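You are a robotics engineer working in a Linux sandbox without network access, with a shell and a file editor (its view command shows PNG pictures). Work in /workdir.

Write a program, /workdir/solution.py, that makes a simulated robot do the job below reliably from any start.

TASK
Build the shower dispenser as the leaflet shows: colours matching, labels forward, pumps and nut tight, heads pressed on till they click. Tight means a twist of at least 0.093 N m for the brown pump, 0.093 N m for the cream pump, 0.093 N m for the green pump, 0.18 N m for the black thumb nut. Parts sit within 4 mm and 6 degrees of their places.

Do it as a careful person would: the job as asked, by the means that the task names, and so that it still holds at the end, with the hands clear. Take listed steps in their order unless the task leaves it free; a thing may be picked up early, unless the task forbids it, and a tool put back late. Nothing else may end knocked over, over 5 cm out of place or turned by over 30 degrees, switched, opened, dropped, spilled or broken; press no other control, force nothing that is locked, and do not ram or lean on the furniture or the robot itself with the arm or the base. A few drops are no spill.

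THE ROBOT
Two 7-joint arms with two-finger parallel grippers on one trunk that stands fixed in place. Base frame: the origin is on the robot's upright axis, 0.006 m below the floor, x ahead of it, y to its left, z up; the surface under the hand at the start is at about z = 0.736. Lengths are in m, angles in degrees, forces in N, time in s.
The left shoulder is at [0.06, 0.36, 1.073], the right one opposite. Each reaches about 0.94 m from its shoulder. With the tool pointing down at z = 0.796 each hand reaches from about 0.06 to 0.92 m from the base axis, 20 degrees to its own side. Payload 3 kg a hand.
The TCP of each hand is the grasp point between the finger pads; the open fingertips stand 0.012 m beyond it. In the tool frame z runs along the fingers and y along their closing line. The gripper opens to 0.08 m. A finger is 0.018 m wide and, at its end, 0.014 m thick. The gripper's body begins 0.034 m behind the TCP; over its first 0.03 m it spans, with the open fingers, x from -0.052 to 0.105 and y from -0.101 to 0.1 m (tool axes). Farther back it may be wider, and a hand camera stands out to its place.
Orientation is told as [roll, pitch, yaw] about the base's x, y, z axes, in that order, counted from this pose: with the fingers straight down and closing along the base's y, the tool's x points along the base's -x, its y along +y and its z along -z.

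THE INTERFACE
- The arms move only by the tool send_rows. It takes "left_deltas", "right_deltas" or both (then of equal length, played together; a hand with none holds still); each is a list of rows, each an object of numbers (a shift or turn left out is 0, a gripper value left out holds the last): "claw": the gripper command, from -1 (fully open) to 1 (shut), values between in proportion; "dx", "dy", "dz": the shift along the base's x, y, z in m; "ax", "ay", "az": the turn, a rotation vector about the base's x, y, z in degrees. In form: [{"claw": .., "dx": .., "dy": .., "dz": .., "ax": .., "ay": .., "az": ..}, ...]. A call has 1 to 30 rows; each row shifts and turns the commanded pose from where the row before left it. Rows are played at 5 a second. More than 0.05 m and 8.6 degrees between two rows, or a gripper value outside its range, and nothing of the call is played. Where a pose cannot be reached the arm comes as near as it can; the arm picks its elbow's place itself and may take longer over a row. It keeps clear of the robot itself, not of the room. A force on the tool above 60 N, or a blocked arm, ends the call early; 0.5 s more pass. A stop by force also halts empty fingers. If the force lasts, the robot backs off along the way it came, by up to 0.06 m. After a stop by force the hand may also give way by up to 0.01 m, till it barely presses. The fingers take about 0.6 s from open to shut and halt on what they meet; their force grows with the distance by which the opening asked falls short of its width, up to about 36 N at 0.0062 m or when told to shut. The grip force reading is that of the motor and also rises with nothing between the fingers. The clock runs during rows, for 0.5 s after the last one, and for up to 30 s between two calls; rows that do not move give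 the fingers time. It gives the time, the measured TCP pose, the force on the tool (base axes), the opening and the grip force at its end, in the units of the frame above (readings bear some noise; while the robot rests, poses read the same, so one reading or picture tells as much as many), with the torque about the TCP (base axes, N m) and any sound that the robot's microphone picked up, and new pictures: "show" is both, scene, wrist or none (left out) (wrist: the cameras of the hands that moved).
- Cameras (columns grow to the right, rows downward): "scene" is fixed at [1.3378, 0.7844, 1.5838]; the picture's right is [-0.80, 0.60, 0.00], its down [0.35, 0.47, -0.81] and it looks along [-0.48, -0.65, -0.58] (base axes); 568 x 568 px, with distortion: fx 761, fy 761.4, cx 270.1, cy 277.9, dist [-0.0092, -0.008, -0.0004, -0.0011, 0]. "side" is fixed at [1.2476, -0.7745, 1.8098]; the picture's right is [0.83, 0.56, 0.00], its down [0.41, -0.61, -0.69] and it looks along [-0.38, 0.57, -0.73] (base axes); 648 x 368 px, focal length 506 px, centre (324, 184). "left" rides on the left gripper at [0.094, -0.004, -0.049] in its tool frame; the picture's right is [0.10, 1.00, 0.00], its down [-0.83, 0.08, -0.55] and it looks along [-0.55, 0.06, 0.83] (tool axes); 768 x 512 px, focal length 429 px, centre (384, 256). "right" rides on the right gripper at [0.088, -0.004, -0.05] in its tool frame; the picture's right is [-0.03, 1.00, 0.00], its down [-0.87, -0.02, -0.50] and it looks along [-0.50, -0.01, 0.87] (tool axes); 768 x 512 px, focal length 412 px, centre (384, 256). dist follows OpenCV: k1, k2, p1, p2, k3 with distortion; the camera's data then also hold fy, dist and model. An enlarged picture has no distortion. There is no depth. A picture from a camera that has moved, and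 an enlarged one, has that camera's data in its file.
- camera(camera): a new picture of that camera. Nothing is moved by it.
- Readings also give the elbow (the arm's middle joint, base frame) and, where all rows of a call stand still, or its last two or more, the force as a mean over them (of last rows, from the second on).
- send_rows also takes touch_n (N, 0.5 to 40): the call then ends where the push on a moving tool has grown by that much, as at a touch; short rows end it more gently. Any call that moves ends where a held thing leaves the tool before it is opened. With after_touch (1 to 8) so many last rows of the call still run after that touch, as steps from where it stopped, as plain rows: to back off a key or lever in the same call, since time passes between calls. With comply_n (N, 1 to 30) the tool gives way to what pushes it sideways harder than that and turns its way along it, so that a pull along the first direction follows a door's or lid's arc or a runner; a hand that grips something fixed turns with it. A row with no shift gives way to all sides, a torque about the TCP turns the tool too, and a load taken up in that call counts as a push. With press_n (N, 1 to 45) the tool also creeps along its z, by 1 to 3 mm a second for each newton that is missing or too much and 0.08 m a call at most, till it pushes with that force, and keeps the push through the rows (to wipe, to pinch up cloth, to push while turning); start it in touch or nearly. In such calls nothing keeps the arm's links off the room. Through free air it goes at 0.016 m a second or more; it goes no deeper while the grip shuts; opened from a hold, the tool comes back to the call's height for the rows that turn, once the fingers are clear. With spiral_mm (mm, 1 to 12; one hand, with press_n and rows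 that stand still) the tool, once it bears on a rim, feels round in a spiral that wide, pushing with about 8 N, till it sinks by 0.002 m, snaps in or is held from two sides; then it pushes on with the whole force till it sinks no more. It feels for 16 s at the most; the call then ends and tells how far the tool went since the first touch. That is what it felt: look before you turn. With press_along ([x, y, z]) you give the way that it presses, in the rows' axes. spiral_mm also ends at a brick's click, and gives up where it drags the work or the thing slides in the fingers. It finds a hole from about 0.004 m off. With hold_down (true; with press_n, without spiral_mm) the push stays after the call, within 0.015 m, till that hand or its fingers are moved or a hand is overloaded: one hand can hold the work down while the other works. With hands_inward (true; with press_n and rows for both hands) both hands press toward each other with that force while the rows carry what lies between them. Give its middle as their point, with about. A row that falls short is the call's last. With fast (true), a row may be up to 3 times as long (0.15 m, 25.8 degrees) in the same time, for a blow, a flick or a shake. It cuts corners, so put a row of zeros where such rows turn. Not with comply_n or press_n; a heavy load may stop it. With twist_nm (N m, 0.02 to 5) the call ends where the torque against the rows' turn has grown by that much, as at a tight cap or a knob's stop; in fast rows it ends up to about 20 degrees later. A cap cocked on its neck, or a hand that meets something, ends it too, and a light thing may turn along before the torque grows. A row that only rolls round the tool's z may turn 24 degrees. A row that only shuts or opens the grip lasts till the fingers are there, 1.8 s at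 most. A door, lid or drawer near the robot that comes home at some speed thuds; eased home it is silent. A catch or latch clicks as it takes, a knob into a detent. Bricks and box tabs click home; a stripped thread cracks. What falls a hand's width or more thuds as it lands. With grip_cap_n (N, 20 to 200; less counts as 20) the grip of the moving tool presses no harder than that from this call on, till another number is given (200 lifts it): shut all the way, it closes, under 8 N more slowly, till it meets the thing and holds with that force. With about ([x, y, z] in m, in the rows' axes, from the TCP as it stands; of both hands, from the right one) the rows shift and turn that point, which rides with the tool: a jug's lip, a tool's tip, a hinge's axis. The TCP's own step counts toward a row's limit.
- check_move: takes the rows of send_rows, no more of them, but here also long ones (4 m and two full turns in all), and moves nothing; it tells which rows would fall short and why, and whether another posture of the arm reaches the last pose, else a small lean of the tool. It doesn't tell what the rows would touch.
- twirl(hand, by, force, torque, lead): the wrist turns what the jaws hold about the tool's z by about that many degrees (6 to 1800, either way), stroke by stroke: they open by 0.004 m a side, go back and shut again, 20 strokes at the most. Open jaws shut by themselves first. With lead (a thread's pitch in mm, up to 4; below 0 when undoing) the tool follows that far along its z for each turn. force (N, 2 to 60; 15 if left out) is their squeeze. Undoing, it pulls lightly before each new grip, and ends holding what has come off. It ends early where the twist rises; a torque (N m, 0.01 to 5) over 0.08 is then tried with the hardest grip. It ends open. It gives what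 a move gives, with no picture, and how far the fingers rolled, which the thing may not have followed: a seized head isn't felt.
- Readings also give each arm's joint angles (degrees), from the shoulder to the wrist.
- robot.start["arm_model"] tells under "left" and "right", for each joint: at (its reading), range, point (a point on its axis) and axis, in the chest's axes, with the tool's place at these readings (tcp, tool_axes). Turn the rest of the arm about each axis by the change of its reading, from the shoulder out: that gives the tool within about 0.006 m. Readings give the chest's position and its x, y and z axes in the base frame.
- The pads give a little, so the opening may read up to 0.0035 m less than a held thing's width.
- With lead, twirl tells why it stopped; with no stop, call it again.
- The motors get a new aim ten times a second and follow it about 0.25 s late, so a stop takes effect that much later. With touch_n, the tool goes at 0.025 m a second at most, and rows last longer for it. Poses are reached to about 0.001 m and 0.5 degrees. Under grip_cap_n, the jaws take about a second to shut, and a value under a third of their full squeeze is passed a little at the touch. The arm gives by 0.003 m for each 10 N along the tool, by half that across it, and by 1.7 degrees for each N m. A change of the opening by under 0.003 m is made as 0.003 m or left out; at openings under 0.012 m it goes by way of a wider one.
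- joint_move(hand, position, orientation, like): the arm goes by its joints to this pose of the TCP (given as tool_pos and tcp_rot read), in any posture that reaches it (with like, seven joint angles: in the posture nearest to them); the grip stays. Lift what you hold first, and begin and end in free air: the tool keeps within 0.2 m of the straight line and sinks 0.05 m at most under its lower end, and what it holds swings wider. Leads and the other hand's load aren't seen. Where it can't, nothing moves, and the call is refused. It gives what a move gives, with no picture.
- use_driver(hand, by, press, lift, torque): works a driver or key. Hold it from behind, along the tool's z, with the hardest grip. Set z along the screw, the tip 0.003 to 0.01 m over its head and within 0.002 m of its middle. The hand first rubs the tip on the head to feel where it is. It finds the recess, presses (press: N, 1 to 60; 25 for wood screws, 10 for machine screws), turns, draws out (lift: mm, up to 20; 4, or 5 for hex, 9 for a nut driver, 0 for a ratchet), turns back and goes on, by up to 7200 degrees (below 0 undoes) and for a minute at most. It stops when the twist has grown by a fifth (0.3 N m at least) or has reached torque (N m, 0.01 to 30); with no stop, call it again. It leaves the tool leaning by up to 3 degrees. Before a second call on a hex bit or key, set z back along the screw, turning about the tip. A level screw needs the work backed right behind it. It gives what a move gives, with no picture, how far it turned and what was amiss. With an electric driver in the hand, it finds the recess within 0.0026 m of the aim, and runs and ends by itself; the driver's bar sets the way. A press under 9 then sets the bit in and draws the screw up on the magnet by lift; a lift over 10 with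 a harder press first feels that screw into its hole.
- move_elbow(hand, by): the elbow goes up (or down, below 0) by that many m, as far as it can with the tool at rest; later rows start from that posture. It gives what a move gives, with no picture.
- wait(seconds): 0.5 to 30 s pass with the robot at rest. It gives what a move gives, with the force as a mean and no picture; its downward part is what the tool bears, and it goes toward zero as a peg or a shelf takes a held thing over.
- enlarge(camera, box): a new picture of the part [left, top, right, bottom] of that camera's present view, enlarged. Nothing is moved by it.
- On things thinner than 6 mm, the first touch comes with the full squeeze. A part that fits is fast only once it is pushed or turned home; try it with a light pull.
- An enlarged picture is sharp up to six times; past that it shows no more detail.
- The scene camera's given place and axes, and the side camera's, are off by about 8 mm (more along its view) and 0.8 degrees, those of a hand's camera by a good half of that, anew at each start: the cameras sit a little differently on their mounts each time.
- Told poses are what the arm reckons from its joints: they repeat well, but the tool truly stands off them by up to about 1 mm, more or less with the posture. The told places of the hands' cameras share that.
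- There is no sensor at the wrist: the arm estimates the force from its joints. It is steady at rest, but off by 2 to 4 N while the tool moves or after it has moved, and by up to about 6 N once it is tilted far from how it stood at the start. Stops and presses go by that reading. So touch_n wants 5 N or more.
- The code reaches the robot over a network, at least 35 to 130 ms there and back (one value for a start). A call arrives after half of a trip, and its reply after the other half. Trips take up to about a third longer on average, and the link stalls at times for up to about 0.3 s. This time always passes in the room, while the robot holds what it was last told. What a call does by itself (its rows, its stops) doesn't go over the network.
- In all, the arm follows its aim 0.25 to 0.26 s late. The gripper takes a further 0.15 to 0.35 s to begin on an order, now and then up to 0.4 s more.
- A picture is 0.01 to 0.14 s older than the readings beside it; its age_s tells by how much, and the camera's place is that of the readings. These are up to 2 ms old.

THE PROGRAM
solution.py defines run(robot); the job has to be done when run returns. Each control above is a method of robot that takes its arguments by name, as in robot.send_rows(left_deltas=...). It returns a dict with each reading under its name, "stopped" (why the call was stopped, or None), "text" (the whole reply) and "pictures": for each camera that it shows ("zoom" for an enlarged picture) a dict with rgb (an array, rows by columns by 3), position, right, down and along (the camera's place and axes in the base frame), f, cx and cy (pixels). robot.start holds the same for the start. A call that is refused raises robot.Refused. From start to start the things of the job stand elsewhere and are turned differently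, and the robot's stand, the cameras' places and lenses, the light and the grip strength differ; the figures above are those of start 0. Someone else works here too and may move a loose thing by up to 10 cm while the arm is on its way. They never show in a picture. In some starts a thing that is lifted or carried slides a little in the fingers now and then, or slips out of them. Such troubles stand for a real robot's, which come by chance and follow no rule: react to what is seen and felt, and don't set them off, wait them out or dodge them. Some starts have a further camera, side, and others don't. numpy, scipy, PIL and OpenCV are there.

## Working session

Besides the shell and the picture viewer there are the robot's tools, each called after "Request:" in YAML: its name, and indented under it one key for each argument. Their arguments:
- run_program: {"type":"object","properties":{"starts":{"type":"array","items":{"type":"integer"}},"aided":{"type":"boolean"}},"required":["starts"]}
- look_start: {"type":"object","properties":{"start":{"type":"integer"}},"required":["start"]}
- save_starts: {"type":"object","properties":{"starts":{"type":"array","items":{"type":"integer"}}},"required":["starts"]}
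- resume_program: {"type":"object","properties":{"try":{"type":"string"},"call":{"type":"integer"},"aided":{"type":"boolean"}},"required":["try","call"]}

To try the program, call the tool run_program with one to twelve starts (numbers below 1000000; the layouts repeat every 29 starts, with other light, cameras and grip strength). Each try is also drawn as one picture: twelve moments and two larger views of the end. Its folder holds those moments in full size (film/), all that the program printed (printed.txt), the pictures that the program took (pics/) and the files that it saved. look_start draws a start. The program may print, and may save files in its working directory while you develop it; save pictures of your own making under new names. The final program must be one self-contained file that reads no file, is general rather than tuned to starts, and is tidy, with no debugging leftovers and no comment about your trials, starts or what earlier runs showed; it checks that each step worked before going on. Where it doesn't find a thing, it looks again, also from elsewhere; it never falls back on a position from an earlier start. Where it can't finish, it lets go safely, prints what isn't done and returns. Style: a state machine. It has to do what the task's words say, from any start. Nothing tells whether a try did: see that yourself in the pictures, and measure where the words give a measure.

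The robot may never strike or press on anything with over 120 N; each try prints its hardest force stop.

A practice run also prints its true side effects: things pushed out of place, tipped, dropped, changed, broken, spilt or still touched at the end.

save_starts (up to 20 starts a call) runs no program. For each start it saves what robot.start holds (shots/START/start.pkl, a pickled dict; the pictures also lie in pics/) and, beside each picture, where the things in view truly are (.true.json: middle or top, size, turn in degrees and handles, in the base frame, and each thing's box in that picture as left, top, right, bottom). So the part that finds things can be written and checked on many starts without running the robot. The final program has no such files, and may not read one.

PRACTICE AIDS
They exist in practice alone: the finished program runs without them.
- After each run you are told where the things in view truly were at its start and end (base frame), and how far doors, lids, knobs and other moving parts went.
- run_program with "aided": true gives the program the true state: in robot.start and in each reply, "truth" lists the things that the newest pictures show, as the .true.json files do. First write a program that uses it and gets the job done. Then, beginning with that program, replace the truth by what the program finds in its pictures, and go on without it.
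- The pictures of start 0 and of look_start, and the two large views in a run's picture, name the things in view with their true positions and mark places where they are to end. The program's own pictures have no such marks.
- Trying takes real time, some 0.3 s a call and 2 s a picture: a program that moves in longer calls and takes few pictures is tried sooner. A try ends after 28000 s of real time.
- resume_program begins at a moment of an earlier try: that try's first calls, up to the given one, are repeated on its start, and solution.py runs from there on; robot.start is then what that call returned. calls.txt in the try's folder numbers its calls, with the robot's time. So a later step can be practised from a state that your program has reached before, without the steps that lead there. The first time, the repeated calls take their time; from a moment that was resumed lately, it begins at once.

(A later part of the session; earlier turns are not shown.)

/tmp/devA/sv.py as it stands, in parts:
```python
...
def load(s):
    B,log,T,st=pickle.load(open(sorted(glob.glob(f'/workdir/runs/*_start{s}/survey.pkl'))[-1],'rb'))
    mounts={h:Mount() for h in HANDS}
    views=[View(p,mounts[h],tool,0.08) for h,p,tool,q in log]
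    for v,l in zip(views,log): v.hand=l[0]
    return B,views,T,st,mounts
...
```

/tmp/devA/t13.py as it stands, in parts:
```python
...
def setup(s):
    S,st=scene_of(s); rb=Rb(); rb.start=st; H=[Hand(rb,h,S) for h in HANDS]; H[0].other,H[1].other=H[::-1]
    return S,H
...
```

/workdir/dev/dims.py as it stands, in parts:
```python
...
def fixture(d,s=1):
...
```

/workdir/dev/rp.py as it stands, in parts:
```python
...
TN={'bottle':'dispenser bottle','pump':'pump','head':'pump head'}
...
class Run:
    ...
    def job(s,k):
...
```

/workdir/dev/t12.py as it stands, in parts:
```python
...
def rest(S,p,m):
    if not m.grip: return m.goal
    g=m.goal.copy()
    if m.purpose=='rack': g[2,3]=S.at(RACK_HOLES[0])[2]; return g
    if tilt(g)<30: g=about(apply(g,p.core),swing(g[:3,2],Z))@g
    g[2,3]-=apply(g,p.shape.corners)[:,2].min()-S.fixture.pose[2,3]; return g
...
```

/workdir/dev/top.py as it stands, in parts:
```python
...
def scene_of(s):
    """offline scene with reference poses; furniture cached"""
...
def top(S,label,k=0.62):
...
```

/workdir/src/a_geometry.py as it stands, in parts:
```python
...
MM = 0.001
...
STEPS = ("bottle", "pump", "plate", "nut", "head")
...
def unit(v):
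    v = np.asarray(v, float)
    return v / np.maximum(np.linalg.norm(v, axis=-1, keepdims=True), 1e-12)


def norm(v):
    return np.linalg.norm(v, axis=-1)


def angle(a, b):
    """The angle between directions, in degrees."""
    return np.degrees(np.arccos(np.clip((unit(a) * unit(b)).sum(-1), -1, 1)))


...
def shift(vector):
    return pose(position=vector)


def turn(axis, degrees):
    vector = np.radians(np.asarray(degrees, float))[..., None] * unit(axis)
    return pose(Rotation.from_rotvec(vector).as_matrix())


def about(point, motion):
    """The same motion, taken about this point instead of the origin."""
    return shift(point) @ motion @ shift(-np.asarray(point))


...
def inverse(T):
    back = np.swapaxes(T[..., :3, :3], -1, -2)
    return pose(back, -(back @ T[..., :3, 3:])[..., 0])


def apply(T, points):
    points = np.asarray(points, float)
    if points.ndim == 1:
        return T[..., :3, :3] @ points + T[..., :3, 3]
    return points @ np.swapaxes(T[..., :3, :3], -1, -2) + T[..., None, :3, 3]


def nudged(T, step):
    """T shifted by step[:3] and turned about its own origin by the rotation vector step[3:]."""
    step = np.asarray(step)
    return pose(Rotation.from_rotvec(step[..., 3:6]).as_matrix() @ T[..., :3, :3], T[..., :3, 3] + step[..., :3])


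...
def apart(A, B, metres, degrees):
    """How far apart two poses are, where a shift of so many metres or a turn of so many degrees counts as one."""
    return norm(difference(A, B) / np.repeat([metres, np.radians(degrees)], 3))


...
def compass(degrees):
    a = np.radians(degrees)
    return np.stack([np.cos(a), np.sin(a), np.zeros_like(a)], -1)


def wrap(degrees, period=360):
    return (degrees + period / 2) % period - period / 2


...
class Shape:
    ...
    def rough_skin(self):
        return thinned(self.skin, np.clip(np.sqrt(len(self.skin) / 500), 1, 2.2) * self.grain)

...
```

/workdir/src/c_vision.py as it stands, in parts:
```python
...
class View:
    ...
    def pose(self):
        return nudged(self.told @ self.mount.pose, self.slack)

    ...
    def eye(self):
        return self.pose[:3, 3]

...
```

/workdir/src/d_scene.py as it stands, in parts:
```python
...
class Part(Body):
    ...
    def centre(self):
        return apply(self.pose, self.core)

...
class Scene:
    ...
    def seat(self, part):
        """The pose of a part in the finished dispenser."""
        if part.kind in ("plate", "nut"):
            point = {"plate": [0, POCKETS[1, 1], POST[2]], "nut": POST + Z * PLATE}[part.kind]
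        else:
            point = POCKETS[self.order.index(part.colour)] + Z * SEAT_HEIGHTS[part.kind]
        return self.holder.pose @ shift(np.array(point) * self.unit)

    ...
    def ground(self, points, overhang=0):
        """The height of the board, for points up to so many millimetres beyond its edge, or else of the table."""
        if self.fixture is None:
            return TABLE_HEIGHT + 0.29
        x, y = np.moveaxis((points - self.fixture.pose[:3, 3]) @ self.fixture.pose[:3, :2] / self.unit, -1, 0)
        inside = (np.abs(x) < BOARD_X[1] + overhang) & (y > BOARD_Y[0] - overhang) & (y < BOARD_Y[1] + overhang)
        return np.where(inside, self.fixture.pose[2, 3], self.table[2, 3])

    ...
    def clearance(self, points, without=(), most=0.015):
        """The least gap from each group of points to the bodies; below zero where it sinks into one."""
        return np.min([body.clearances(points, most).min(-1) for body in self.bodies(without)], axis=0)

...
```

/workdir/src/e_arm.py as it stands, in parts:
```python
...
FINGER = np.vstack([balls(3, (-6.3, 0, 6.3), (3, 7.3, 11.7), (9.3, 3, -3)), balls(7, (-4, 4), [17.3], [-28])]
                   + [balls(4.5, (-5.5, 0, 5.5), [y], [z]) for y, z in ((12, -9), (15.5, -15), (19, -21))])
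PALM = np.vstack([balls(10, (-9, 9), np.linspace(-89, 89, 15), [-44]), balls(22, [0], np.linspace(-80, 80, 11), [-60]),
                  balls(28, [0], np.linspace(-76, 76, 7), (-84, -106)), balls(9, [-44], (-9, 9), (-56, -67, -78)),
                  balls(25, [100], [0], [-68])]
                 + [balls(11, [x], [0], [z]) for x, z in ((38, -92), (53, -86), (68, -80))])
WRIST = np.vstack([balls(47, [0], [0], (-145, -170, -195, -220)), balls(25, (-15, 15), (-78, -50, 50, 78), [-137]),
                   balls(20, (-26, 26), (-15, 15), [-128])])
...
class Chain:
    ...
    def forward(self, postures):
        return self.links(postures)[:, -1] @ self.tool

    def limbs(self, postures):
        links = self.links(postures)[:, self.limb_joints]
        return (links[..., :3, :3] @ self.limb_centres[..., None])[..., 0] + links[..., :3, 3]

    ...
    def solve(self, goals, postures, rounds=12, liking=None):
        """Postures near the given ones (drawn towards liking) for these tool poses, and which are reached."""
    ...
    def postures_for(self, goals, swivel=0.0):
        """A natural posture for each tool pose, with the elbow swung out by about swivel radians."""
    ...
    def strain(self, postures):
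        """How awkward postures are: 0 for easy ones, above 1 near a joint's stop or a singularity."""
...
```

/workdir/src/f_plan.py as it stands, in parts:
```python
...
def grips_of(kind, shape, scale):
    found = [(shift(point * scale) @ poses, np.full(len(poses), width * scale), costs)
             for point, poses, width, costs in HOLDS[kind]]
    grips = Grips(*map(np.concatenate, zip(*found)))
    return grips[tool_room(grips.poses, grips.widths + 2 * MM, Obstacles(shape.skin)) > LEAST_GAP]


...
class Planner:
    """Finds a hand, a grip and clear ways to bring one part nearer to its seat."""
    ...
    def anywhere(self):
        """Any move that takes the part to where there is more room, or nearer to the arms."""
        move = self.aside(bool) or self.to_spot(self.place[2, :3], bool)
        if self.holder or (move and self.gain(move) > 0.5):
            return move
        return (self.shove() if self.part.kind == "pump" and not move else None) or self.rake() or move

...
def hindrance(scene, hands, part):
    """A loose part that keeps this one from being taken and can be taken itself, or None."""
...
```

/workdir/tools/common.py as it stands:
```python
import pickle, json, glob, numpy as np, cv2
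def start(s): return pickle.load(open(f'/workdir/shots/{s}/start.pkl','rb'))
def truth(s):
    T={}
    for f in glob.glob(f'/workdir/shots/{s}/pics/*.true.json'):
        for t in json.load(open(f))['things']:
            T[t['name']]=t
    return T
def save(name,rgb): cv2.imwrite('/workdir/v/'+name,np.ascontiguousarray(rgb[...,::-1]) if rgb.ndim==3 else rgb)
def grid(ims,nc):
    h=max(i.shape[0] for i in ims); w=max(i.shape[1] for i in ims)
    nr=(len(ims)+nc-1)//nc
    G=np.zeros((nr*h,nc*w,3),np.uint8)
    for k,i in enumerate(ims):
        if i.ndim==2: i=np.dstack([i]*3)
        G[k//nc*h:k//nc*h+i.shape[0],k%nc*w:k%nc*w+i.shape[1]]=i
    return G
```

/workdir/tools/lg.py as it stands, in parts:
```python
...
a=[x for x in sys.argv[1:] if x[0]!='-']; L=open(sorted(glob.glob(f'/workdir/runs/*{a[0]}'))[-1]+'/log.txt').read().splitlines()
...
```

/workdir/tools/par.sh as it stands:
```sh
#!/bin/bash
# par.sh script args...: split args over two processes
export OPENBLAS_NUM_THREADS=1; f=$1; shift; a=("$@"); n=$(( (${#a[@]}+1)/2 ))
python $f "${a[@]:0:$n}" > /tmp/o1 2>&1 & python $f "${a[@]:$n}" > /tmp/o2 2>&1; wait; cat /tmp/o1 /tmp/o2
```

View /workdir/runs/033_start11/film.png

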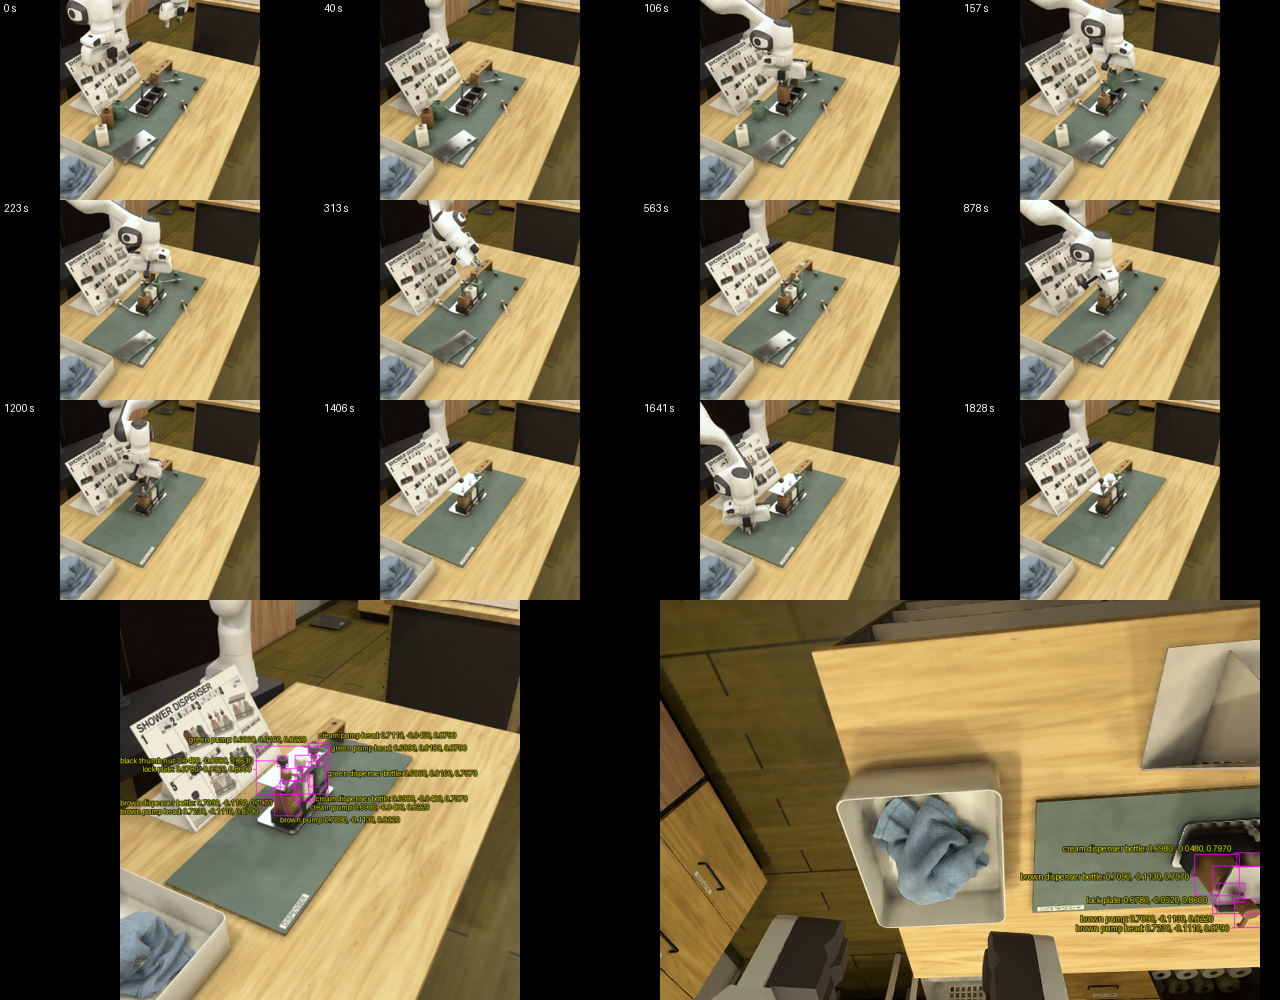

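```bash
cd /workdir; cp solution.py /workdir/cache/fallback_033.py; ls runs/033_start11 runs/033_start11/film; head -c 1500 runs/033_start11/calls.txt; cat dev/top.py dev/t12.py dev/t45.py dev/sv.py
```

```text
runs/033_start11:
calls.txt
film
film.png
pics
printed.txt
solution.py

runs/033_start11/film:
00_0s.png
01_40s.png
02_106s.png
03_157s.png
04_223s.png
05_313s.png
06_563s.png
07_878s.png
08_1200s.png
09_1406s.png
10_1641s.png
11_1828s.png
1 1.0 s send_rows
2 2.2 s send_rows
3 4.5 s joint_move
4 6.5 s joint_move
5 9.1 s joint_move
6 9.2 s camera
7 11.7 s joint_move
8 11.8 s camera
9 15.9 s joint_move
10 19.2 s joint_move
11 19.3 s camera
12 21.5 s joint_move
13 21.6 s camera
14 25.1 s joint_move
15 26.6 s joint_move
16 28.2 s joint_move
17 28.3 s camera
18 29.8 s joint_move
19 30.0 s camera
20 33.0 s joint_move
21 36.1 s joint_move
22 36.2 s camera
23 37.5 s joint_move
24 37.7 s camera
25 40.1 s joint_move
26 42.5 s joint_move
27 75.2 s joint_move
28 75.3 s camera
29 79.2 s joint_move
30 79.3 s camera
31 83.7 s send_rows
32 86.5 s joint_move
33 89.5 s joint_move
34 90.5 s send_rows
35 90.7 s camera
36 93.8 s send_rows
37 95.2 s send_rows
38 96.2 s send_rows
39 98.9 s send_rows
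40 99.0 s camera
41 100.9 s joint_move
42 101.8 s joint_move
43 102.8 s joint_move
44 103.9 s joint_move
45 105.1 s joint_move
46 106.1 s joint_move
47 106.2 s camera
48 107.5 s send_rows
49 112.3 s send_rows
50 113.5 s send_rows
51 116.2 s send_rows
52 117.7 s joint_move
53 117.8 s camera
54 120.9 s joint_move
55 123.6 s joint_move
56 123.7 s camera
57 129.8 s joint_move
58 130.0 s camera
59 134.3 s joint_move
60 134.4 s camera
61 139.5 s joint_move
62 141.1 s send_rows
63 141.2 s camera
64 144.0 s send_rows
65 145.5 s send_rows
66 146.5 s send_rows
67 149.2 s send_rows
68 149.3 s camera
69 151.5 s joint_move
70 152.5 s joint_move
71 153.5 s joint_move
72 154.4 s joint_move
73 155.4 s joint_move
74 156.5 s joint_move
75 157.5 s joint_movfrom sv import *
COL={'brown':(40,70,130),'cream':(200,230,240),'green':(60,160,60),None:(150,150,150),'steel':(150,150,150),'black':(0,0,0)}
def scene_of(s):
    """offline scene with reference poses; furniture cached"""
    P,sc,ms,sl=pickle.load(open(f'/workdir/cache/fix{s}.pkl','rb'))
    S=Scene(); S.furnish(Body(None,P),sc); f=f'/workdir/cache/furn{s}.pkl'
    if not os.path.exists(f):
        S2,views,T,st=ready(s); lf,bk=find_leaflet(S2.table,views),find_basket(S2.table,views)
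        for p in st['pictures'].values(): p['rgb']=np.zeros_like(p['rgb'])
        pickle.dump(([(b.shape.solids,b.pose) for b in (lf,bk) if b],st),open(f,'wb'))
    fs,st=pickle.load(open(f,'rb'))
    S.furniture+=[Body(Shape([c/MM for c in so],spacing=8,grain=5),p) for so,p in fs]
    for k,p in pickle.load(open(f'/workdir/cache/ref{s}.pkl','rb'))[0].items(): S.parts[k[0],k[1] or {'plate':'steel','nut':'black'}[k[0]]].pose=p
    return S,st
def top(S,label,k=0.62):
    W,H=int(960*k),int(560*k); img=np.full((H,W,3),(150,190,215),np.uint8); B=inverse(S.fixture.pose)
    def px(p): q=apply(B,p)/MM; return np.stack([(q[...,0]+520)*k,(290-q[...,1])*k],-1).round().astype(np.int32)
    def dr(b,c,fill=True,sol=None):
        for so in sol or b.shape.solids:
            hull=cv2.convexHull(px(apply(b.pose,so)))
            if fill: cv2.fillConvexPoly(img,hull,c)
            cv2.polylines(img,[hull],True,(0,0,0) if fill else c,1)
    dr(S.fixture,(110,120,100),sol=S.fixture.shape.solids[:1])
    for b in S.furniture[1:]: dr(b,(220,220,220))
    for p in S.parts.values():
        if p.pose is None: continue
        dr(p,COL[p.colour]); t=tilt(p.pose)
        if p.kind=='plate': dr(p,(255,0,255),False,p.shape.solids[1:])
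        if t>3 and not(p.kind=='pump' and t>75): cv2.putText(img,'%d'%t,tuple((px(p.centre)+[8,-8]).tolist()),0,0.4,(0,0,255),1)
    dr(S.fixture,(0,140,255),False,S.fixture.shape.solids[1:])
    for y,c in ((0.36,(255,0,0)),(-0.36,(0,0,255))): cv2.circle(img,tuple(px(np.array([0.06,y,0.75])).tolist()),int(800*k),c,1)
    cv2.putText(img,str(label),(5,20),0,0.7,(0,0,0),2); img[-1]=0; img[:,-1]=0
    return img
if __name__=='__main__':
    cv2.imwrite('/workdir/v/a.png',grid([top(scene_of(s)[0],s) for s in map(int,sys.argv[1:])],3))
# offline planning over the layouts
from t13 import *
def rest(S,p,m):
    if not m.grip: return m.goal
    g=m.goal.copy()
    if m.purpose=='rack': g[2,3]=S.at(RACK_HOLES[0])[2]; return g
    if tilt(g)<30: g=about(apply(g,p.core),swing(g[:3,2],Z))@g
    g[2,3]-=apply(g,p.shape.corners)[:,2].min()-S.fixture.pose[2,3]; return g
if __name__=='__main__':
  for s in map(int,sys.argv[1:]):
    S,H=setup(s); t0=time.time(); o=[]
    for p in S.parts.values(): p.faced=True; p.n=0
    early=[p for p in S.loose() if boxed_in(S,H,p)]; last=None
    while S.loose():
        t1=time.time(); kind=min((p.kind for p in S.loose()),key=STEPS.index)
        ps=early or [p for p in S.loose() if p.kind==kind]; due=not early
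        P=Planner(S,H,last) if last in ps else min((Planner(S,H,p) for p in ps),key=lambda P:P.pick_cost); p=P.part
        if not P.picks and (b:=hindrance(S,H,p)): p=b; P=Planner(S,H,b); due=False
        m=P.best([] if due else ['seat']); p.n+=1; txt=('' if due else '!')+p.colour[0]+p.kind[:2]+':'; last=p
        if not m or p.n>5: txt+='FAIL(%d,%d)'%(len(P.exits()),len(P.picks)); m=None
        else: txt+='%s%s%d/%.1f'%(m.hand.name[0].upper(),{'seat':'','rack':'k','spot':'r','rake':'RAKE%d@%d'%(norm(m.way_out[-1])/MM,angle((P.place@m.entry)[:3,2],-Z))+'_','shove':'SHOVE'}[m.purpose],round(m.grip.leans) if m.grip else 0,m.cost)+'SW'*bool(m.grip and apart(m.entry,m.grip.poses,MM,3)>1)
        if not m or m.purpose=='seat': p.pose=S.seat(p) if m else None; p.done=True
        else: p.pose=rest(S,p,m)
        if p in early and (p.done or not boxed_in(S,H,p)): early.remove(p)
        if not(p.done and m and m.cost<3): o.append(txt+('(%ds)'%(time.time()-t1) if time.time()-t1>10 else ''))
    print(s,'%.0fs'%(time.time()-t0),*o,flush=True)
# plan one part in several layouts: t45.py LAYOUT:kind:colour ...
from t12 import *
for a in sys.argv[1:]:
    s,kind,col=a.split(':'); S,H=setup(int(s)); p=S.parts[kind,col]; p.faced=True; o=[]
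    if kind in('plate','nut'):
        for q in S.parts.values():
            if STEPS.index(q.kind)<STEPS.index(kind): q.pose=S.seat(q); q.done=True
    o.append('r '+str([round(float(norm((p.centre-h.chain.points[0])[:2])),3) for h in H]))
    for n in range(4):
        t=time.time(); P=Planner(S,H,p); m=P.best()
        if not m: o.append('FAIL %ds'%(time.time()-t)); break
        o.append('%s %s lean %d cost %.1f way %s %ds'%(m.purpose,m.hand.name,angle((P.place@m.entry)[:3,2],-Z),m.cost,(m.way_out[-1]/MM).round(),time.time()-t)+(' at %s'%(m.entry[:3,3]/MM).round() if not m.grip else ''))
        if m.purpose=='seat': break
        p.pose=rest(S,p,m)
    print(a,*o,sep='\n   ',flush=True)
import sys,pickle,time,os; sys.path[:0]=['/workdir/src','/workdir/tools']
from common import *
from d_scene import *
def load(s):
    B,log,T,st=pickle.load(open(sorted(glob.glob(f'/workdir/runs/*_start{s}/survey.pkl'))[-1],'rb'))
    mounts={h:Mount() for h in HANDS}
    views=[View(p,mounts[h],tool,0.08) for h,p,tool,q in log]
    for v,l in zip(views,log): v.hand=l[0]
    return B,views,T,st,mounts
def draw(view,bodies,others=None,img=None,col=(255,0,255),k=1):
    img=cv2.resize(view.rgb,None,fx=k,fy=k,interpolation=cv2.INTER_CUBIC) if img is None else img
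    for b in bodies:
        t=Trace(b,view,bodies if others is None else others,3000)
        px=view.project(apply(b.pose,b.shape.points[t.index]))[0]
        for p in np.round((px+0.5)*k-0.5).astype(int): img[p[1],p[0]]=col
    return img
def ready(s):
    B,views,T,st,mounts=load(s)
    P,sc,ms,sl=pickle.load(open(f'/workdir/cache/fix{s}.pkl','rb'))
    for h in ms: mounts[h].pose=ms[h]
    for v,k in zip(views,sl): v.slack=k
    F=Body(fixture_shape(sc),P)
    S=Scene(); S.furnish(F,sc)
    for v in views: S.balance(v)
    return S,views,T,st
def ref(s,sc):
    out,lf,bk=pickle.load(open(f'/workdir/cache/ref{s}.pkl','rb'))
    return {k:Body(PART_SHAPES[k[0]](sc),p) for k,p in out.items()}
```

```bash
cd /workdir/dev; python ../tools/lg.py 032_start1 -q | tail -22; cat t13.py; cat > t52.py <<'E'
from rp import *
import top as T
from t12 import setup
imgs=[]
for name,k in (('032_start1',-3),('032_start8',160)):
    R=Run(name); j=R.job(k); imgs.append(T.top(j.scene,name,0.62))
for s in (5,6): imgs.append(T.top(T.scene_of(s)[0],s,0.62))
cv2.imwrite('/workdir/v/a.png',grid(imgs,2))
E
OPENBLAS_NUM_THREADS=1 python t52.py
```

```text
81 INSER cbo misfit 0.3 1.2 0.3 False pecks 1
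88 PLAN bpu spot left lean 100 w 11.2 cost 5.1 [ 0. 3. -13.]
99 PLAN bpu seat right lean 40 w 29.5 cost 2.3 [ 0. 3. 12.]
105 INSER bpu misfit 1.4 6.6 0.2 False pecks 1
107 SCREW bpu misfit 1.0 2.5 0.0 cpu 0
113 PLAN gpu rack left lean 90 w 16.8 cost 5.8 [ 7. 19. 8.]
119 INSER gpu misfit 244.5 -1.0 0.1 False pecks 1
124 PLAN gpu seat left lean 0 w 29.5 cost 0.7 [ 0. 0. 18.]
130 INSER gpu misfit 0.6 6.4 0.1 False pecks 1
132 SCREW gpu misfit 0.7 1.8 0.0 cpu 0
138 PLAN cpu shove left [-10. 59. 0.]
144 PLAN cpu rack left lean 80 w 6.3 cost 7.2 [-1. 3. 43.]
150 INSER cpu misfit 305.1 -18.1 0.2 False pecks 1
155 PLAN cpu seat left lean 0 w 29.5 cost 0.8 [ 0. 0. 18.]
161 INSER cpu misfit 0.6 6.1 0.2 False pecks 1
163 SCREW cpu misfit 1.2 0.4 0.0 cpu 0
170 Trouble: there is no clear way to move the steel plate
176 Trouble: there is no clear way to move the steel plate
182 Trouble: there is no clear way to move the steel plate
188 Trouble: there is no clear way to move the steel plate
192 Not done: steel plate, black nut, brown head, cream head, green head
192 END t=1129 real 1638
from top import *
from f_plan import *
class Rb: pass
def setup(s):
    S,st=scene_of(s); rb=Rb(); rb.start=st; H=[Hand(rb,h,S) for h in HANDS]; H[0].other,H[1].other=H[::-1]
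    return S,H
if __name__=='__main__':
  for a in sys.argv[1:]:
    s,c,k,*late=a.split(','); S,H=setup(int(s)); p=S.parts[k,c]
    if late:
        for q in S.parts.values():
            if STEPS.index(q.kind)<=STEPS.index(k) and q is not p: q.pose=S.seat(q)
    P=Planner(S,H,p); p.pose=P.place
    G=grips_of(p.kind,p.shape,S.unit); O=S.obstacles([p]); o=[len(G.costs)]
    G=G[angle((p.pose@G.poses)[:,:3,2],-Z)<72]; o.append(len(G.costs))
    r=tool_room(p.pose@G.poses,G.widths+5*MM,O); G=G[r>LEAST_GAP]; o.append(len(G.costs))
    w,r=ways_back(p.pose@G.poses,G.widths+5*MM,S.obstacles()); G=G[r>LEAST_GAP]; o.append(len(G.costs))
    T=p.pose@G.poses; o.append(sorted(set(angle(T[:,:3,2],-Z).round(-1).tolist())))
    for h in H: o.append((int(h.near(T).sum()),int(h.chain.postures_for(T)[1].sum()) if len(T) else 0,int(np.isfinite(h.reach(T,O)[1]).sum())))
    print(a,p.centre.round(3),o,'exits',len(P.exits()),(P.exits()[0][-1]/MM).round(),'picks',len(P.picks),sorted({round(m.grip.leans) for m in P.picks}))
```

View /workdir/v/a.png

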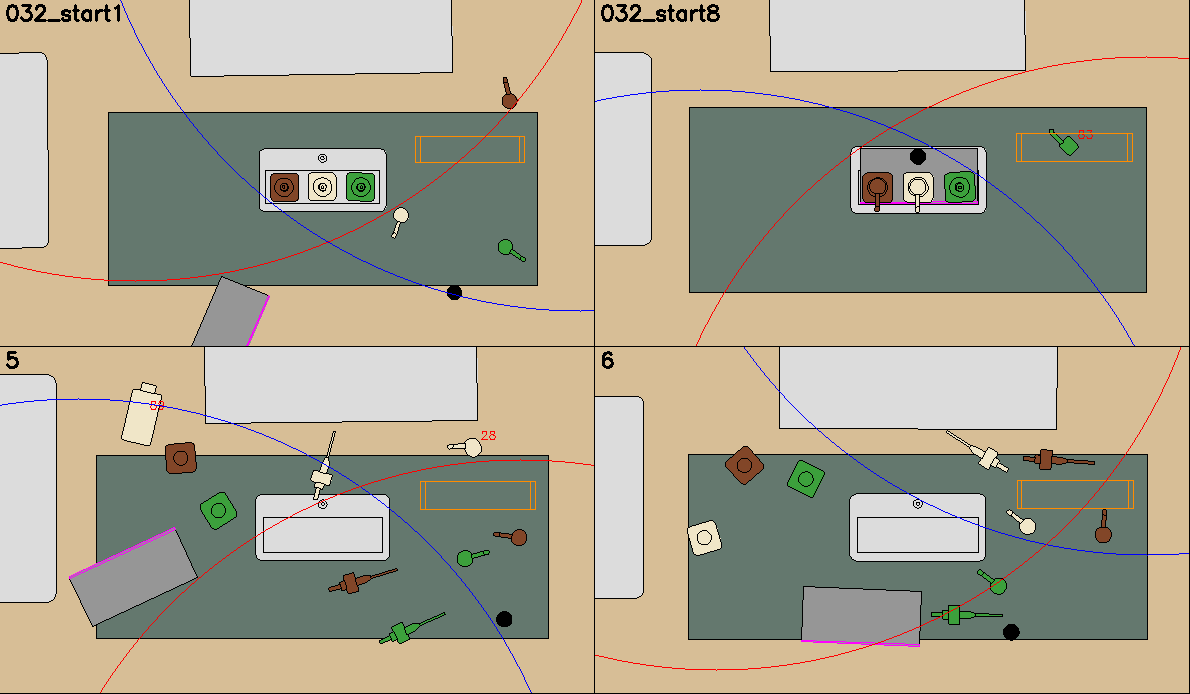

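```bash
cd /workdir/dev; cat > t53.py <<'E'
# jumps of parts that had not been touched
from rp import *
import os
for d in sorted(glob.glob('/workdir/runs/0[23]*')):
    if not os.path.exists(d+'/snaps.pkl') or int(d.split('/')[-1][:3])<27: continue
    try: R=Run(d.split('/')[-1])
    except Exception as e: continue
    last={}; o=[]
    for sh in R.shots:
        name,sn=R.snaps[sh['k']]
        if not sn: continue
        for key,p in sn['parts'].items():
            nm={'plate':'lock plate','nut':'black thumb nut'}.get(key[0]) or f'{key[1]} {TN[key[0]]}'
            t=sh['truth'].get(nm)
            if not t: continue
            c=np.array(t['centre'])
            if nm in last and not p['handled'] and norm(c-last[nm][0])>0.012: o.append((sh['k'],name,nm,c.round(2).tolist(),int(norm(c-last[nm][0])/MM),round(wrap(t['yaw']-last[nm][1])),t.get('tilt'),'cur' if sn['part']==key else 'other'))
            last[nm]=(c,t['yaw'])
    print(d.split('/')[-1],len(R.snaps),*o)
E
OPENBLAS_NUM_THREADS=1 python t53.py
```

```text
027_start0 275
027_start1 211
027_start2 218 (144, 'approach', 'black thumb nut', [0.75, 0.23, 0.75], 98, -9, 0, 'cur')
027_start3 255
028_start1 292
028_start3 252
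028_start4 261
028_start7 286 (23, 'approach', 'cream pump head', [0.8, -0.08, 0.74], 99, 16, 0, 'cur')
030_start14 179
030_start28 265
030_start3 206
030_start7 273
032_start1 193 (5, 'approach', 'lock plate', [0.94, -0.16, 0.75], 66, -16, 3, 'cur')
032_start14 199
032_start15 209
032_start16 221
032_start17 201
032_start4 303
032_start8 192 (155, 'approach', 'green pump head', [0.73, -0.27, 0.74], 59, 6, 0, 'cur')
032_start9 190 (126, 'approach', 'black thumb nut', [0.74, 0.13, 0.75], 85, -1, 0, 'cur')
```

```bash
cd /workdir/dev; cat > mc.py <<'E'
# random displaced parts: mc.py SEED N  -> cases without any pick go to cache/hard/
from t12 import *
from scipy.optimize import minimize
def drop(S,p,T):
    """let a part settle: lowest centre over small tilts"""
    pts=p.shape.rough_skin; c=apply(T,p.core)
    def put(v):
        U=about(c,nudged(np.eye(4),[0,0,0,v[0],v[1],0]))@T; q=apply(U,pts); return shift(-Z*(q[:,2]-S.ground(q)).min())@U
    r=minimize(lambda v:apply(put(v),p.core)[2]+0.002*norm(v)+(norm(v)>0.5),[0,0],method='Nelder-Mead',options=dict(initial_simplex=[[0,0],[.05,0],[0,.05]],xatol=1e-3,fatol=1e-6))
    return put(r.x)
def case(s,key,T):
    S,H=setup(s); p=S.parts[key]
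    for q in S.parts.values():
        q.faced=True
        if STEPS.index(q.kind)<STEPS.index(p.kind): q.pose=S.seat(q); q.done=True
    if T is not None: p.pose=T
    return S,H,p
if __name__=='__main__':
    os.makedirs('/workdir/cache/hard',exist_ok=True); tot=bad=0
    for s in map(int,sys.argv[1:]):
        rng=np.random.default_rng(s); S,H=setup(s); ref={k:p.pose for k,p in S.parts.items()}; o=[]
        for key,p in S.parts.items():
            for k,q in S.parts.items():
                q.done=STEPS.index(q.kind)<STEPS.index(p.kind); q.pose=S.seat(q) if q.done else ref[k]
            for _ in range(50):
                T=drop(S,p,shift(rng.uniform(0.05,0.1)*compass(rng.uniform(0,360)))@about(apply(ref[key],p.core),turn(Z,rng.uniform(-18,18)))@ref[key])
                q=apply(T,p.shape.rough_skin); q=q[q[:,2]>S.fixture.pose[2,3]+MM]
                if not len(q) or S.clearance(q,[p])>0.5*MM: break
            p.pose=T; tot+=1
            if not Planner(S,H,p).picks and not hindrance(S,H,p):
                bad+=1; name=f'{s}{p.colour[0]}{p.kind[:2]}'; o.append(name); pickle.dump((s,key,T),open(f'/workdir/cache/hard/{name}.pkl','wb'))
        print(s,*o,end=' | ',flush=True)
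    print(bad,tot)
E
time ../tools/par.sh mc.py $(seq 0 28)
```

```text
0 0spl | 1 1spl | 2 2ghe | 3 3ghe | 4 4che 4ghe | 5 5cbo 5che | 6 6spl 6cpu 6bnu 6ghe | 7 7spl 7che | 8 | 9 9bhe 9che | 10 10spl 10che | 11 11che | 12 12spl 12bhe 12che | 13 13spl | 14 | 23 165
15 | 16 16spl | 17 17bnu | 18 18bpu | 19 | 20 20che 20ghe | 21 21bpu 21bnu | 22 22bbo 22bnu 22che | 23 | 24 24bhe | 25 | 26 | 27 27ghe | 28 28spl 28bhe | 14 154
real	6m21.497s
user	12m0.124s
sys	0m1.201s
```

```bash
cd /workdir/dev; cat > hard.py <<'E'
# hard.py NAME...: chain of plans for saved hard cases;  -v draws them
from mc import *
def get(name): return case(*pickle.load(open(f'/workdir/cache/hard/{name}.pkl','rb')))
def tile(S,p,name,k=0.5):
    img=cv2.copyMakeBorder(top(S,'',k),150,150,150,150,cv2.BORDER_REPLICATE); q=apply(inverse(S.fixture.pose),p.centre)/MM; x,y=int((q[0]+520)*k)+150,int((290-q[1])*k)+150
    t=img[y-70:y+70,x-75:x+75].copy(); cv2.putText(t,name,(3,14),0,0.45,(0,0,0),1); t[-1]=0; t[:,-1]=0; return t
if __name__=='__main__':
  names=[a for a in sys.argv[1:] if a[0]!='-']
  if '-v' in sys.argv:
    out=[]
    for n in names:
        S,H,p=get(n); out.append(tile(S,p,n+' %.2f'%min(norm((p.centre-h.chain.points[0])[:2]) for h in H)))
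    cv2.imwrite('/workdir/v/a.png',grid(out,8)); sys.exit()
  for name in names:
    S,H,p=get(name); o=[]; t=time.time()
    for n in range(3):
        P=Planner(S,H,p)
        if P.picks: o.append('OK %.1f'%P.pick_cost); break
        m=P.anywhere()
        if not m: o.append('FAIL'); break
        o.append('%s%s@%d/%d'%(m.purpose,m.hand.name[0].upper(),angle((P.place@m.entry)[:3,2],-Z),norm(m.way_out[-1])/MM))
        p.pose=drop(S,p,rest(S,p,m))
    print(name,*o,'%ds'%(time.time()-t),end=' | ',flush=True)
E
python - <<'E'
import sys; sys.path[:0]=['/workdir/dev']
from rp import *
import mc
for name,k,s,key,out in (('032_start1',-3,1,('plate','steel'),'R1spl'),('032_start8',160,8,('head','green'),'R8ghe')):
    j=Run(name).job(k); S,H=mc.setup(s)
    pickle.dump((s,key,S.fixture.pose@inverse(j.scene.fixture.pose)@j.scene.parts[key].pose),open(f'/workdir/cache/hard/{out}.pkl','wb'))
pickle.dump((5,('head','cream'),None),open('/workdir/cache/hard/L5che.pkl','wb'))
pickle.dump((6,('nut','black'),None),open('/workdir/cache/hard/L6bnu.pkl','wb'))
E
N=$(ls ../cache/hard | sed s/.pkl//); OPENBLAS_NUM_THREADS=1 python hard.py -v $N; timeout 500 ../tools/par.sh hard.py $N
```

```text
0spl rakeL@23/30 OK 1.2 8s | 10che FAIL 5s | 10spl FAIL 4s | 11che FAIL 2s | 12bhe FAIL 2s | 12che FAIL 3s | 12spl rakeR@11/20 OK 2.1 6s | 13spl FAIL 7s | 16spl rakeR@0/20 OK 0.4 14s | 17bnu FAIL 3s | 18bpu FAIL 3s | 1spl FAIL 1s | 20che FAIL 3s | 20ghe rakeL@11/20 FAIL 5s | 21bnu FAIL 3s | 21bpu FAIL 3s | 22bbo rakeR@36/100 OK 1.0 4s | 22bnu FAIL 2s | 22che FAIL 3s | 24bhe FAIL 3s | 27ghe FAIL 2s | 28bhe FAIL 3s | 28spl rakeR@48/160 OK 0.5 6s | 2ghe rakeL@48/30 OK 3.2 16s | 3ghe FAIL 2s | 4che FAIL 4s | 4ghe FAIL 2s | 5cbo FAIL 1s | 5che FAIL 2s | 6bnu FAIL 4s | 6cpu shoveR@10/30 OK 2.3 17s | 6ghe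 FAIL 8s | 6spl rakeR@48/59 OK 1.0 9s | 7che FAIL 4s | 7spl FAIL 4s | 9bhe FAIL 3s | 9che FAIL 2s | L5che FAIL 2s | L6bnu FAIL 5s | R1spl FAIL 5s | R8ghe FAIL 2s | 
```

View /workdir/v/a.png

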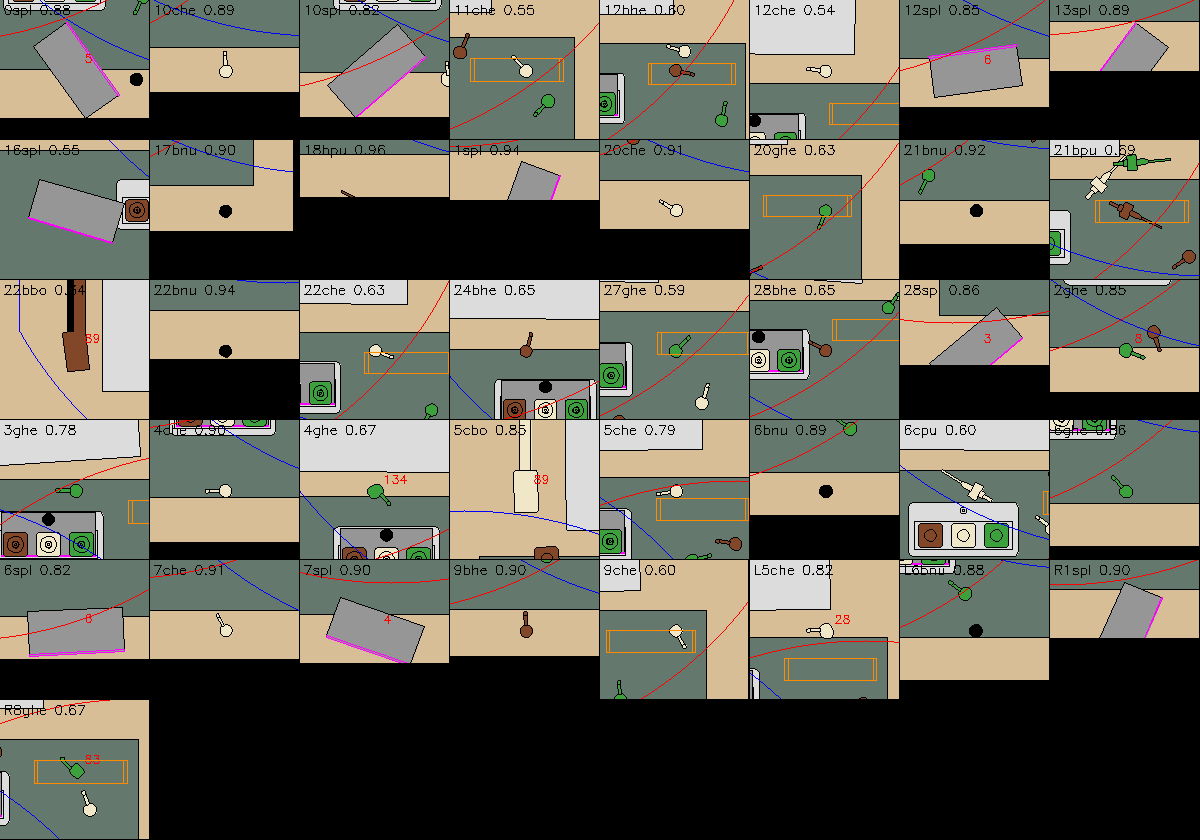

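```bash
cd /workdir/dev; cat > t54.py <<'E'
from hard import *
for name in sys.argv[1:]:
    S,H,p=get(name); lf=S.furniture[2]; T=lf.pose; o=[]
    lf.pose=shift([0,0,-1])@T
    if not Planner(S,H,p).picks: print(name,'-',end=' | '); continue
    for a in (0,45,90,135,180):
        lf.pose=T@shift(0.036*compass(a)); P=Planner(S,H,p)
        if P.picks: o.append('%d:%d/%.1f'%(a,len(P.picks),P.pick_cost))
    print(name,*o or ['gone only'],end=' | ',flush=True)
E
N="10che 10spl 11che 12bhe 12che 13spl 17bnu 20che 20ghe 21bpu 22che 24bhe 27ghe 28bhe 3ghe 4che 4ghe 5cbo 5che 6bnu 6ghe 7che 7spl 9bhe 9che L5che L6bnu R1spl R8ghe"; echo $N > /workdir/cache/N; timeout 550 ../tools/par.sh t54.py $N
```

```text
10che - | 10spl - | 11che - | 12bhe - | 12che 45:15/1.8 90:36/1.7 135:17/1.8 180:4/2.2 | 13spl - | 17bnu - | 20che - | 20ghe - | 21bpu - | 22che - | 24bhe 45:78/0.4 90:147/0.4 135:78/0.4 | 27ghe - | 28bhe - | 3ghe 45:2/1.7 90:2/1.7 135:2/1.7 | 4che - | 4ghe 45:3/2.2 90:9/1.7 135:3/2.2 | 5cbo 0:18/1.4 45:18/1.4 90:11/1.7 135:5/2.1 | 5che - | 6bnu - | 6ghe - | 7che - | 7spl - | 9bhe - | 9che 45:4/3.5 90:8/2.7 135:14/2.7 180:16/2.6 | L5che - | L6bnu - | R1spl - | R8ghe - | 
```

```bash
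cd /workdir/dev; cat > t55.py <<'E'
from hard import *
GIVE=np.array([6*MM,3*MM,3*MM,0.35,0.15,0.35])
def crush(ob,centres,radii):
    d=ob.tree.query(centres,distance_upper_bound=np.max(radii)+0.01,eps=0.02)[0]
    return np.clip(radii+2*MM-np.minimum(d,centres[...,2]-ob.ground(centres)),0,None)
def breed(P,hand,gens=45,N=160):
    rnd=P.scene.random; ch=hand.chain
    G=grips_of(P.part.kind,P.part.shape,P.scene.unit); G=G[angle((P.place@G.poses)[:,:3,2],-Z)<85]
    G=G[rnd.permutation(len(G.costs))[:1500]]
    body=np.vstack([PALM+[0,0,0,1.5*MM],WRIST+[0,0,0,4*MM]]); skin=P.part.shape.rough_skin[::8]
    def judge(k,q,bend,way):
        want=P.place@G.poses[k]@nudged(np.eye(4),bend*GIVE); q=ch.solve(want,q,4)[0]; T=ch.forward(q)
        c=[apart(T,want,1,200)[:,None]*3,crush(P.others,ch.limbs(q)[:,2:],ch.limb_radii[2:]+4*MM),np.clip(ch.strain(q)-1,0,3)[:,None]*3*MM]
        for f in (0,0.35,1):
            U=shift(f*0.06*unit(way))@T
            c.append(crush(P.everything,apply(U,body[:,:3]),body[:,3]))
            for s in (-1,1): c.append(crush(P.others,apply(U@shift(np.outer(s*(G.widths[k]/2+3*MM+3*MM*np.abs(bend[:,1])),Y)),FINGER[::2,:3]*[1,s,1]),FINGER[::2,3]))
        c=np.hstack(c); return q,c.max(1),c.max(1)+0.3*norm(c)+0.3*MM*norm(bend)
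    k=np.arange(len(G.costs)); T=P.place@G.poses; q=ch.postures_for(T,rnd.normal(size=len(k))*0.7)[0]; bend=np.zeros((len(k),6)); way=unit(-T[:,:3,2]+0.3*Z)
    q,worst,c=judge(k,q,bend,way)
    for g in range(gens):
        keep=np.argsort(c)[:max(N-4*g,30)]; k,q,bend,way,worst,c=(a[keep] for a in (k,q,bend,way,worst,c))
        if (worst<0.3*MM).sum()>10: break
        i=rnd.integers(len(k),size=N); sc=rnd.uniform(0.05,0.5,(N,1))
        b2=np.clip(bend[i]+sc*rnd.normal(size=(N,6)),-1,1); w2=unit(way[i]+0.5*sc*rnd.normal(size=(N,3))); w2[:,2]=np.maximum(w2[:,2],0.25)
        q2,wo2,c2=judge(k[i],q[i]+0.3*sc*rnd.normal(size=(N,7)),b2,w2)
        k,q,bend,way,worst,c=(np.concatenate(z) for z in zip((k,q,bend,way,worst,c),(k[i],q2,b2,w2,wo2,c2)))
    j=worst.argmin(); T=ch.forward(q[j])[0]
    return '%s gap %.1f lean %d w %d g%d'%(hand.name[0],2-worst[j]/MM,angle(T[:3,2],-Z),G.widths[k[j]]/MM,g)
if __name__=='__main__':
  for name in sys.argv[1:]:
    S,H,p=get(name); P=Planner(S,H,p); t=time.time()
    print(name,*[breed(P,h) for h in H if norm((p.centre-h.chain.points[0])[:2])<0.93+p.shape.radius/2],'%ds'%(time.time()-t),flush=True)
E
timeout 570 ../tools/par.sh t55.py $(cat ../cache/N)
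```

```text
10che l gap 2.0 lean 33 w 6 g19 2s
10spl l gap -4.3 lean 42 w 2 g44 r gap 2.0 lean 20 w 2 g9 3s
11che l gap 2.0 lean 47 w 25 g8 r gap -9.4 lean 0 w 25 g44 4s
12bhe l gap 1.1 lean 49 w 50 g44 r gap -8.1 lean 15 w 23 g44 7s
12che l gap 2.0 lean 27 w 23 g15 r gap 2.0 lean 8 w 50 g13 4s
13spl r gap 2.0 lean 23 w 1 g4 0s
17bnu l gap -4.1 lean 46 w 23 g44 1s
20che l gap -36.2 lean 47 w 50 g44 2s
20ghe l gap 2.0 lean 24 w 6 g5 r gap -8.0 lean 7 w 24 g44 3s
21bpu l gap -0.9 lean 0 w 30 g44 r gap -0.9 lean 0 w 30 g44 6s
22che l gap -1.2 lean 20 w 24 g44 r gap -3.4 lean 16 w 24 g44 8s
24bhe l gap 2.0 lean 21 w 6 g12 r gap 2.0 lean 18 w 23 g11 4s
27ghe l gap 1.9 lean 42 w 25 g31 r gap -9.0 lean 19 w 25 g44 6s
28bhe l gap 2.0 lean 50 w 23 g5 r gap 1.2 lean 10 w 23 g44 5s
3ghe l gap -25.8 lean 36 w 54 g44 r gap 2.0 lean 27 w 25 g20 7s
4che l gap -14.6 lean 48 w 24 g44 4s
4ghe l gap 1.3 lean 20 w 24 g44 r gap 2.0 lean 8 w 24 g36 10s
5cbo l gap 2.0 lean 30 w 47 g3 0s
5che l gap -19.6 lean 47 w 25 g44 r gap -7.6 lean 9 w 25 g44 7s
6bnu r gap -29.9 lean 33 w 24 g44 2s
6ghe l gap -107.1 lean 44 w 54 g44 r gap 2.0 lean 24 w 6 g17 5s
7che l gap -16.5 lean 45 w 50 g44 r gap -47.3 lean 42 w 6 g44 8s
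7spl r gap -184.6 lean 31 w 1 g44 1s
9bhe l gap -7.9 lean 39 w 6 g44 r gap -30.7 lean 37 w 6 g44 5s
9che l gap 2.0 lean 34 w 24 g5 r gap 0.5 lean 32 w 24 g44 3s
L5che r gap -3.9 lean 14 w 25 g44 3s
L6bnu r gap -21.5 lean 39 w 24 g44 2s
R1spl r gap -10.1 lean 44 w 1 g44 1s
R8ghe l gap -47.6 lean 48 w 25 g44 r gap -8.8 lean 40 w 25 g44 6s
```

```bash
cd /workdir/dev; cat > t56.py <<'E'
from t55 import *
for name in sys.argv[1:]:
    S,H,p=get(name); lf=S.furniture[2]; T=lf.pose; h=H[1]; ch=h.chain
    d=p.centre-ch.points[0]; print(name,p.centre.round(3),'shoulder',ch.points[1].round(3),'r',norm(d[:2]).round(4),'3d',norm(p.centre-ch.points[1]).round(4),'leaflet top',apply(T,lf.shape.corners)[np.argsort(-lf.shape.corners[:,2])[:2]].round(3).tolist())
    for a in (None,0,45,90,135,180):
        lf.pose=shift([0,0,-1])@T if a is None else T@shift(0.036*compass(a))
        print('  ',a,breed(Planner(S,H,p),h))
q=np.tile(ch.rest,(60*60,1)); q[:,3],q[:,5]=np.array(list(itertools.product(np.linspace(0.2,0.8,60),np.linspace(-1,1.5,60)))).T
d=norm(ch.forward(q)[:,:3,3]-ch.points[1]); print(d.max(),np.degrees(q[d.argmax()]),ch.strain(q[d.argmax()]))
st=ch.strain(q)
for lim in (1,1.2,1.5,2,3,5): print(lim,d[st<lim].max().round(4),np.degrees(q[np.where(st<lim,d,0).argmax()]).round())
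print(np.degrees([ch.low,ch.high]).round())
E
OPENBLAS_NUM_THREADS=1 python t56.py L6bnu L5che
```

```text
L6bnu [ 0.895 -0.09   0.744] shoulder [ 0.06  -0.36   1.073] r 0.878 3d 0.9376 leaflet top [[0.333, -0.327, 1.011], [0.45, 0.105, 1.011]]
   None r gap -9.0 lean 27 w 24 g44
   0 r gap -25.4 lean 39 w 24 g44
   45 r gap -18.3 lean 28 w 24 g44
   90 r gap -13.8 lean 28 w 24 g44
   135 r gap -19.6 lean 32 w 24 g44
   180 r gap -24.2 lean 30 w 24 g44
L5che [ 0.861 -0.172  0.748] shoulder [ 0.06  -0.36   1.073] r 0.8229 3d 0.8848 leaflet top [[0.99, 0.281, 1.013], [1.053, -0.152, 1.013]]
   None r gap -4.0 lean 15 w 25 g44
   0 r gap -3.3 lean 19 w 25 g44
   45 r gap -2.3 lean 14 w 25 g44
   90 r gap -5.3 lean 9 w 29 g44
   135 r gap -1.8 lean 19 w 25 g44
   180 r gap -5.8 lean 12 w 53 g44
0.9443421601695876 [  0.          20.           0.          26.60854845   0.
  10.68226398 -45.        ] [3816.68024155]
1 0.9404 [  0.  20.   0.  39.   0.   6. -45.]
1.2 0.9411 [  0.  20.   0.  38.   0.   6. -45.]
1.5 0.9418 [  0.  20.   0.  37.   0.   6. -45.]
2 0.9423 [  0.  20.   0.  35.   0.   6. -45.]
3 0.9428 [  0.  20.   0.  34.   0.   8. -45.]
5 0.9435 [  0.  20.   0.  32.   0.   8. -45.]
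[[-164.  -99. -164.    6. -164.  -33. -209.]
 [ 164.   99.  164.  174.  164.  179.  119.]]
```

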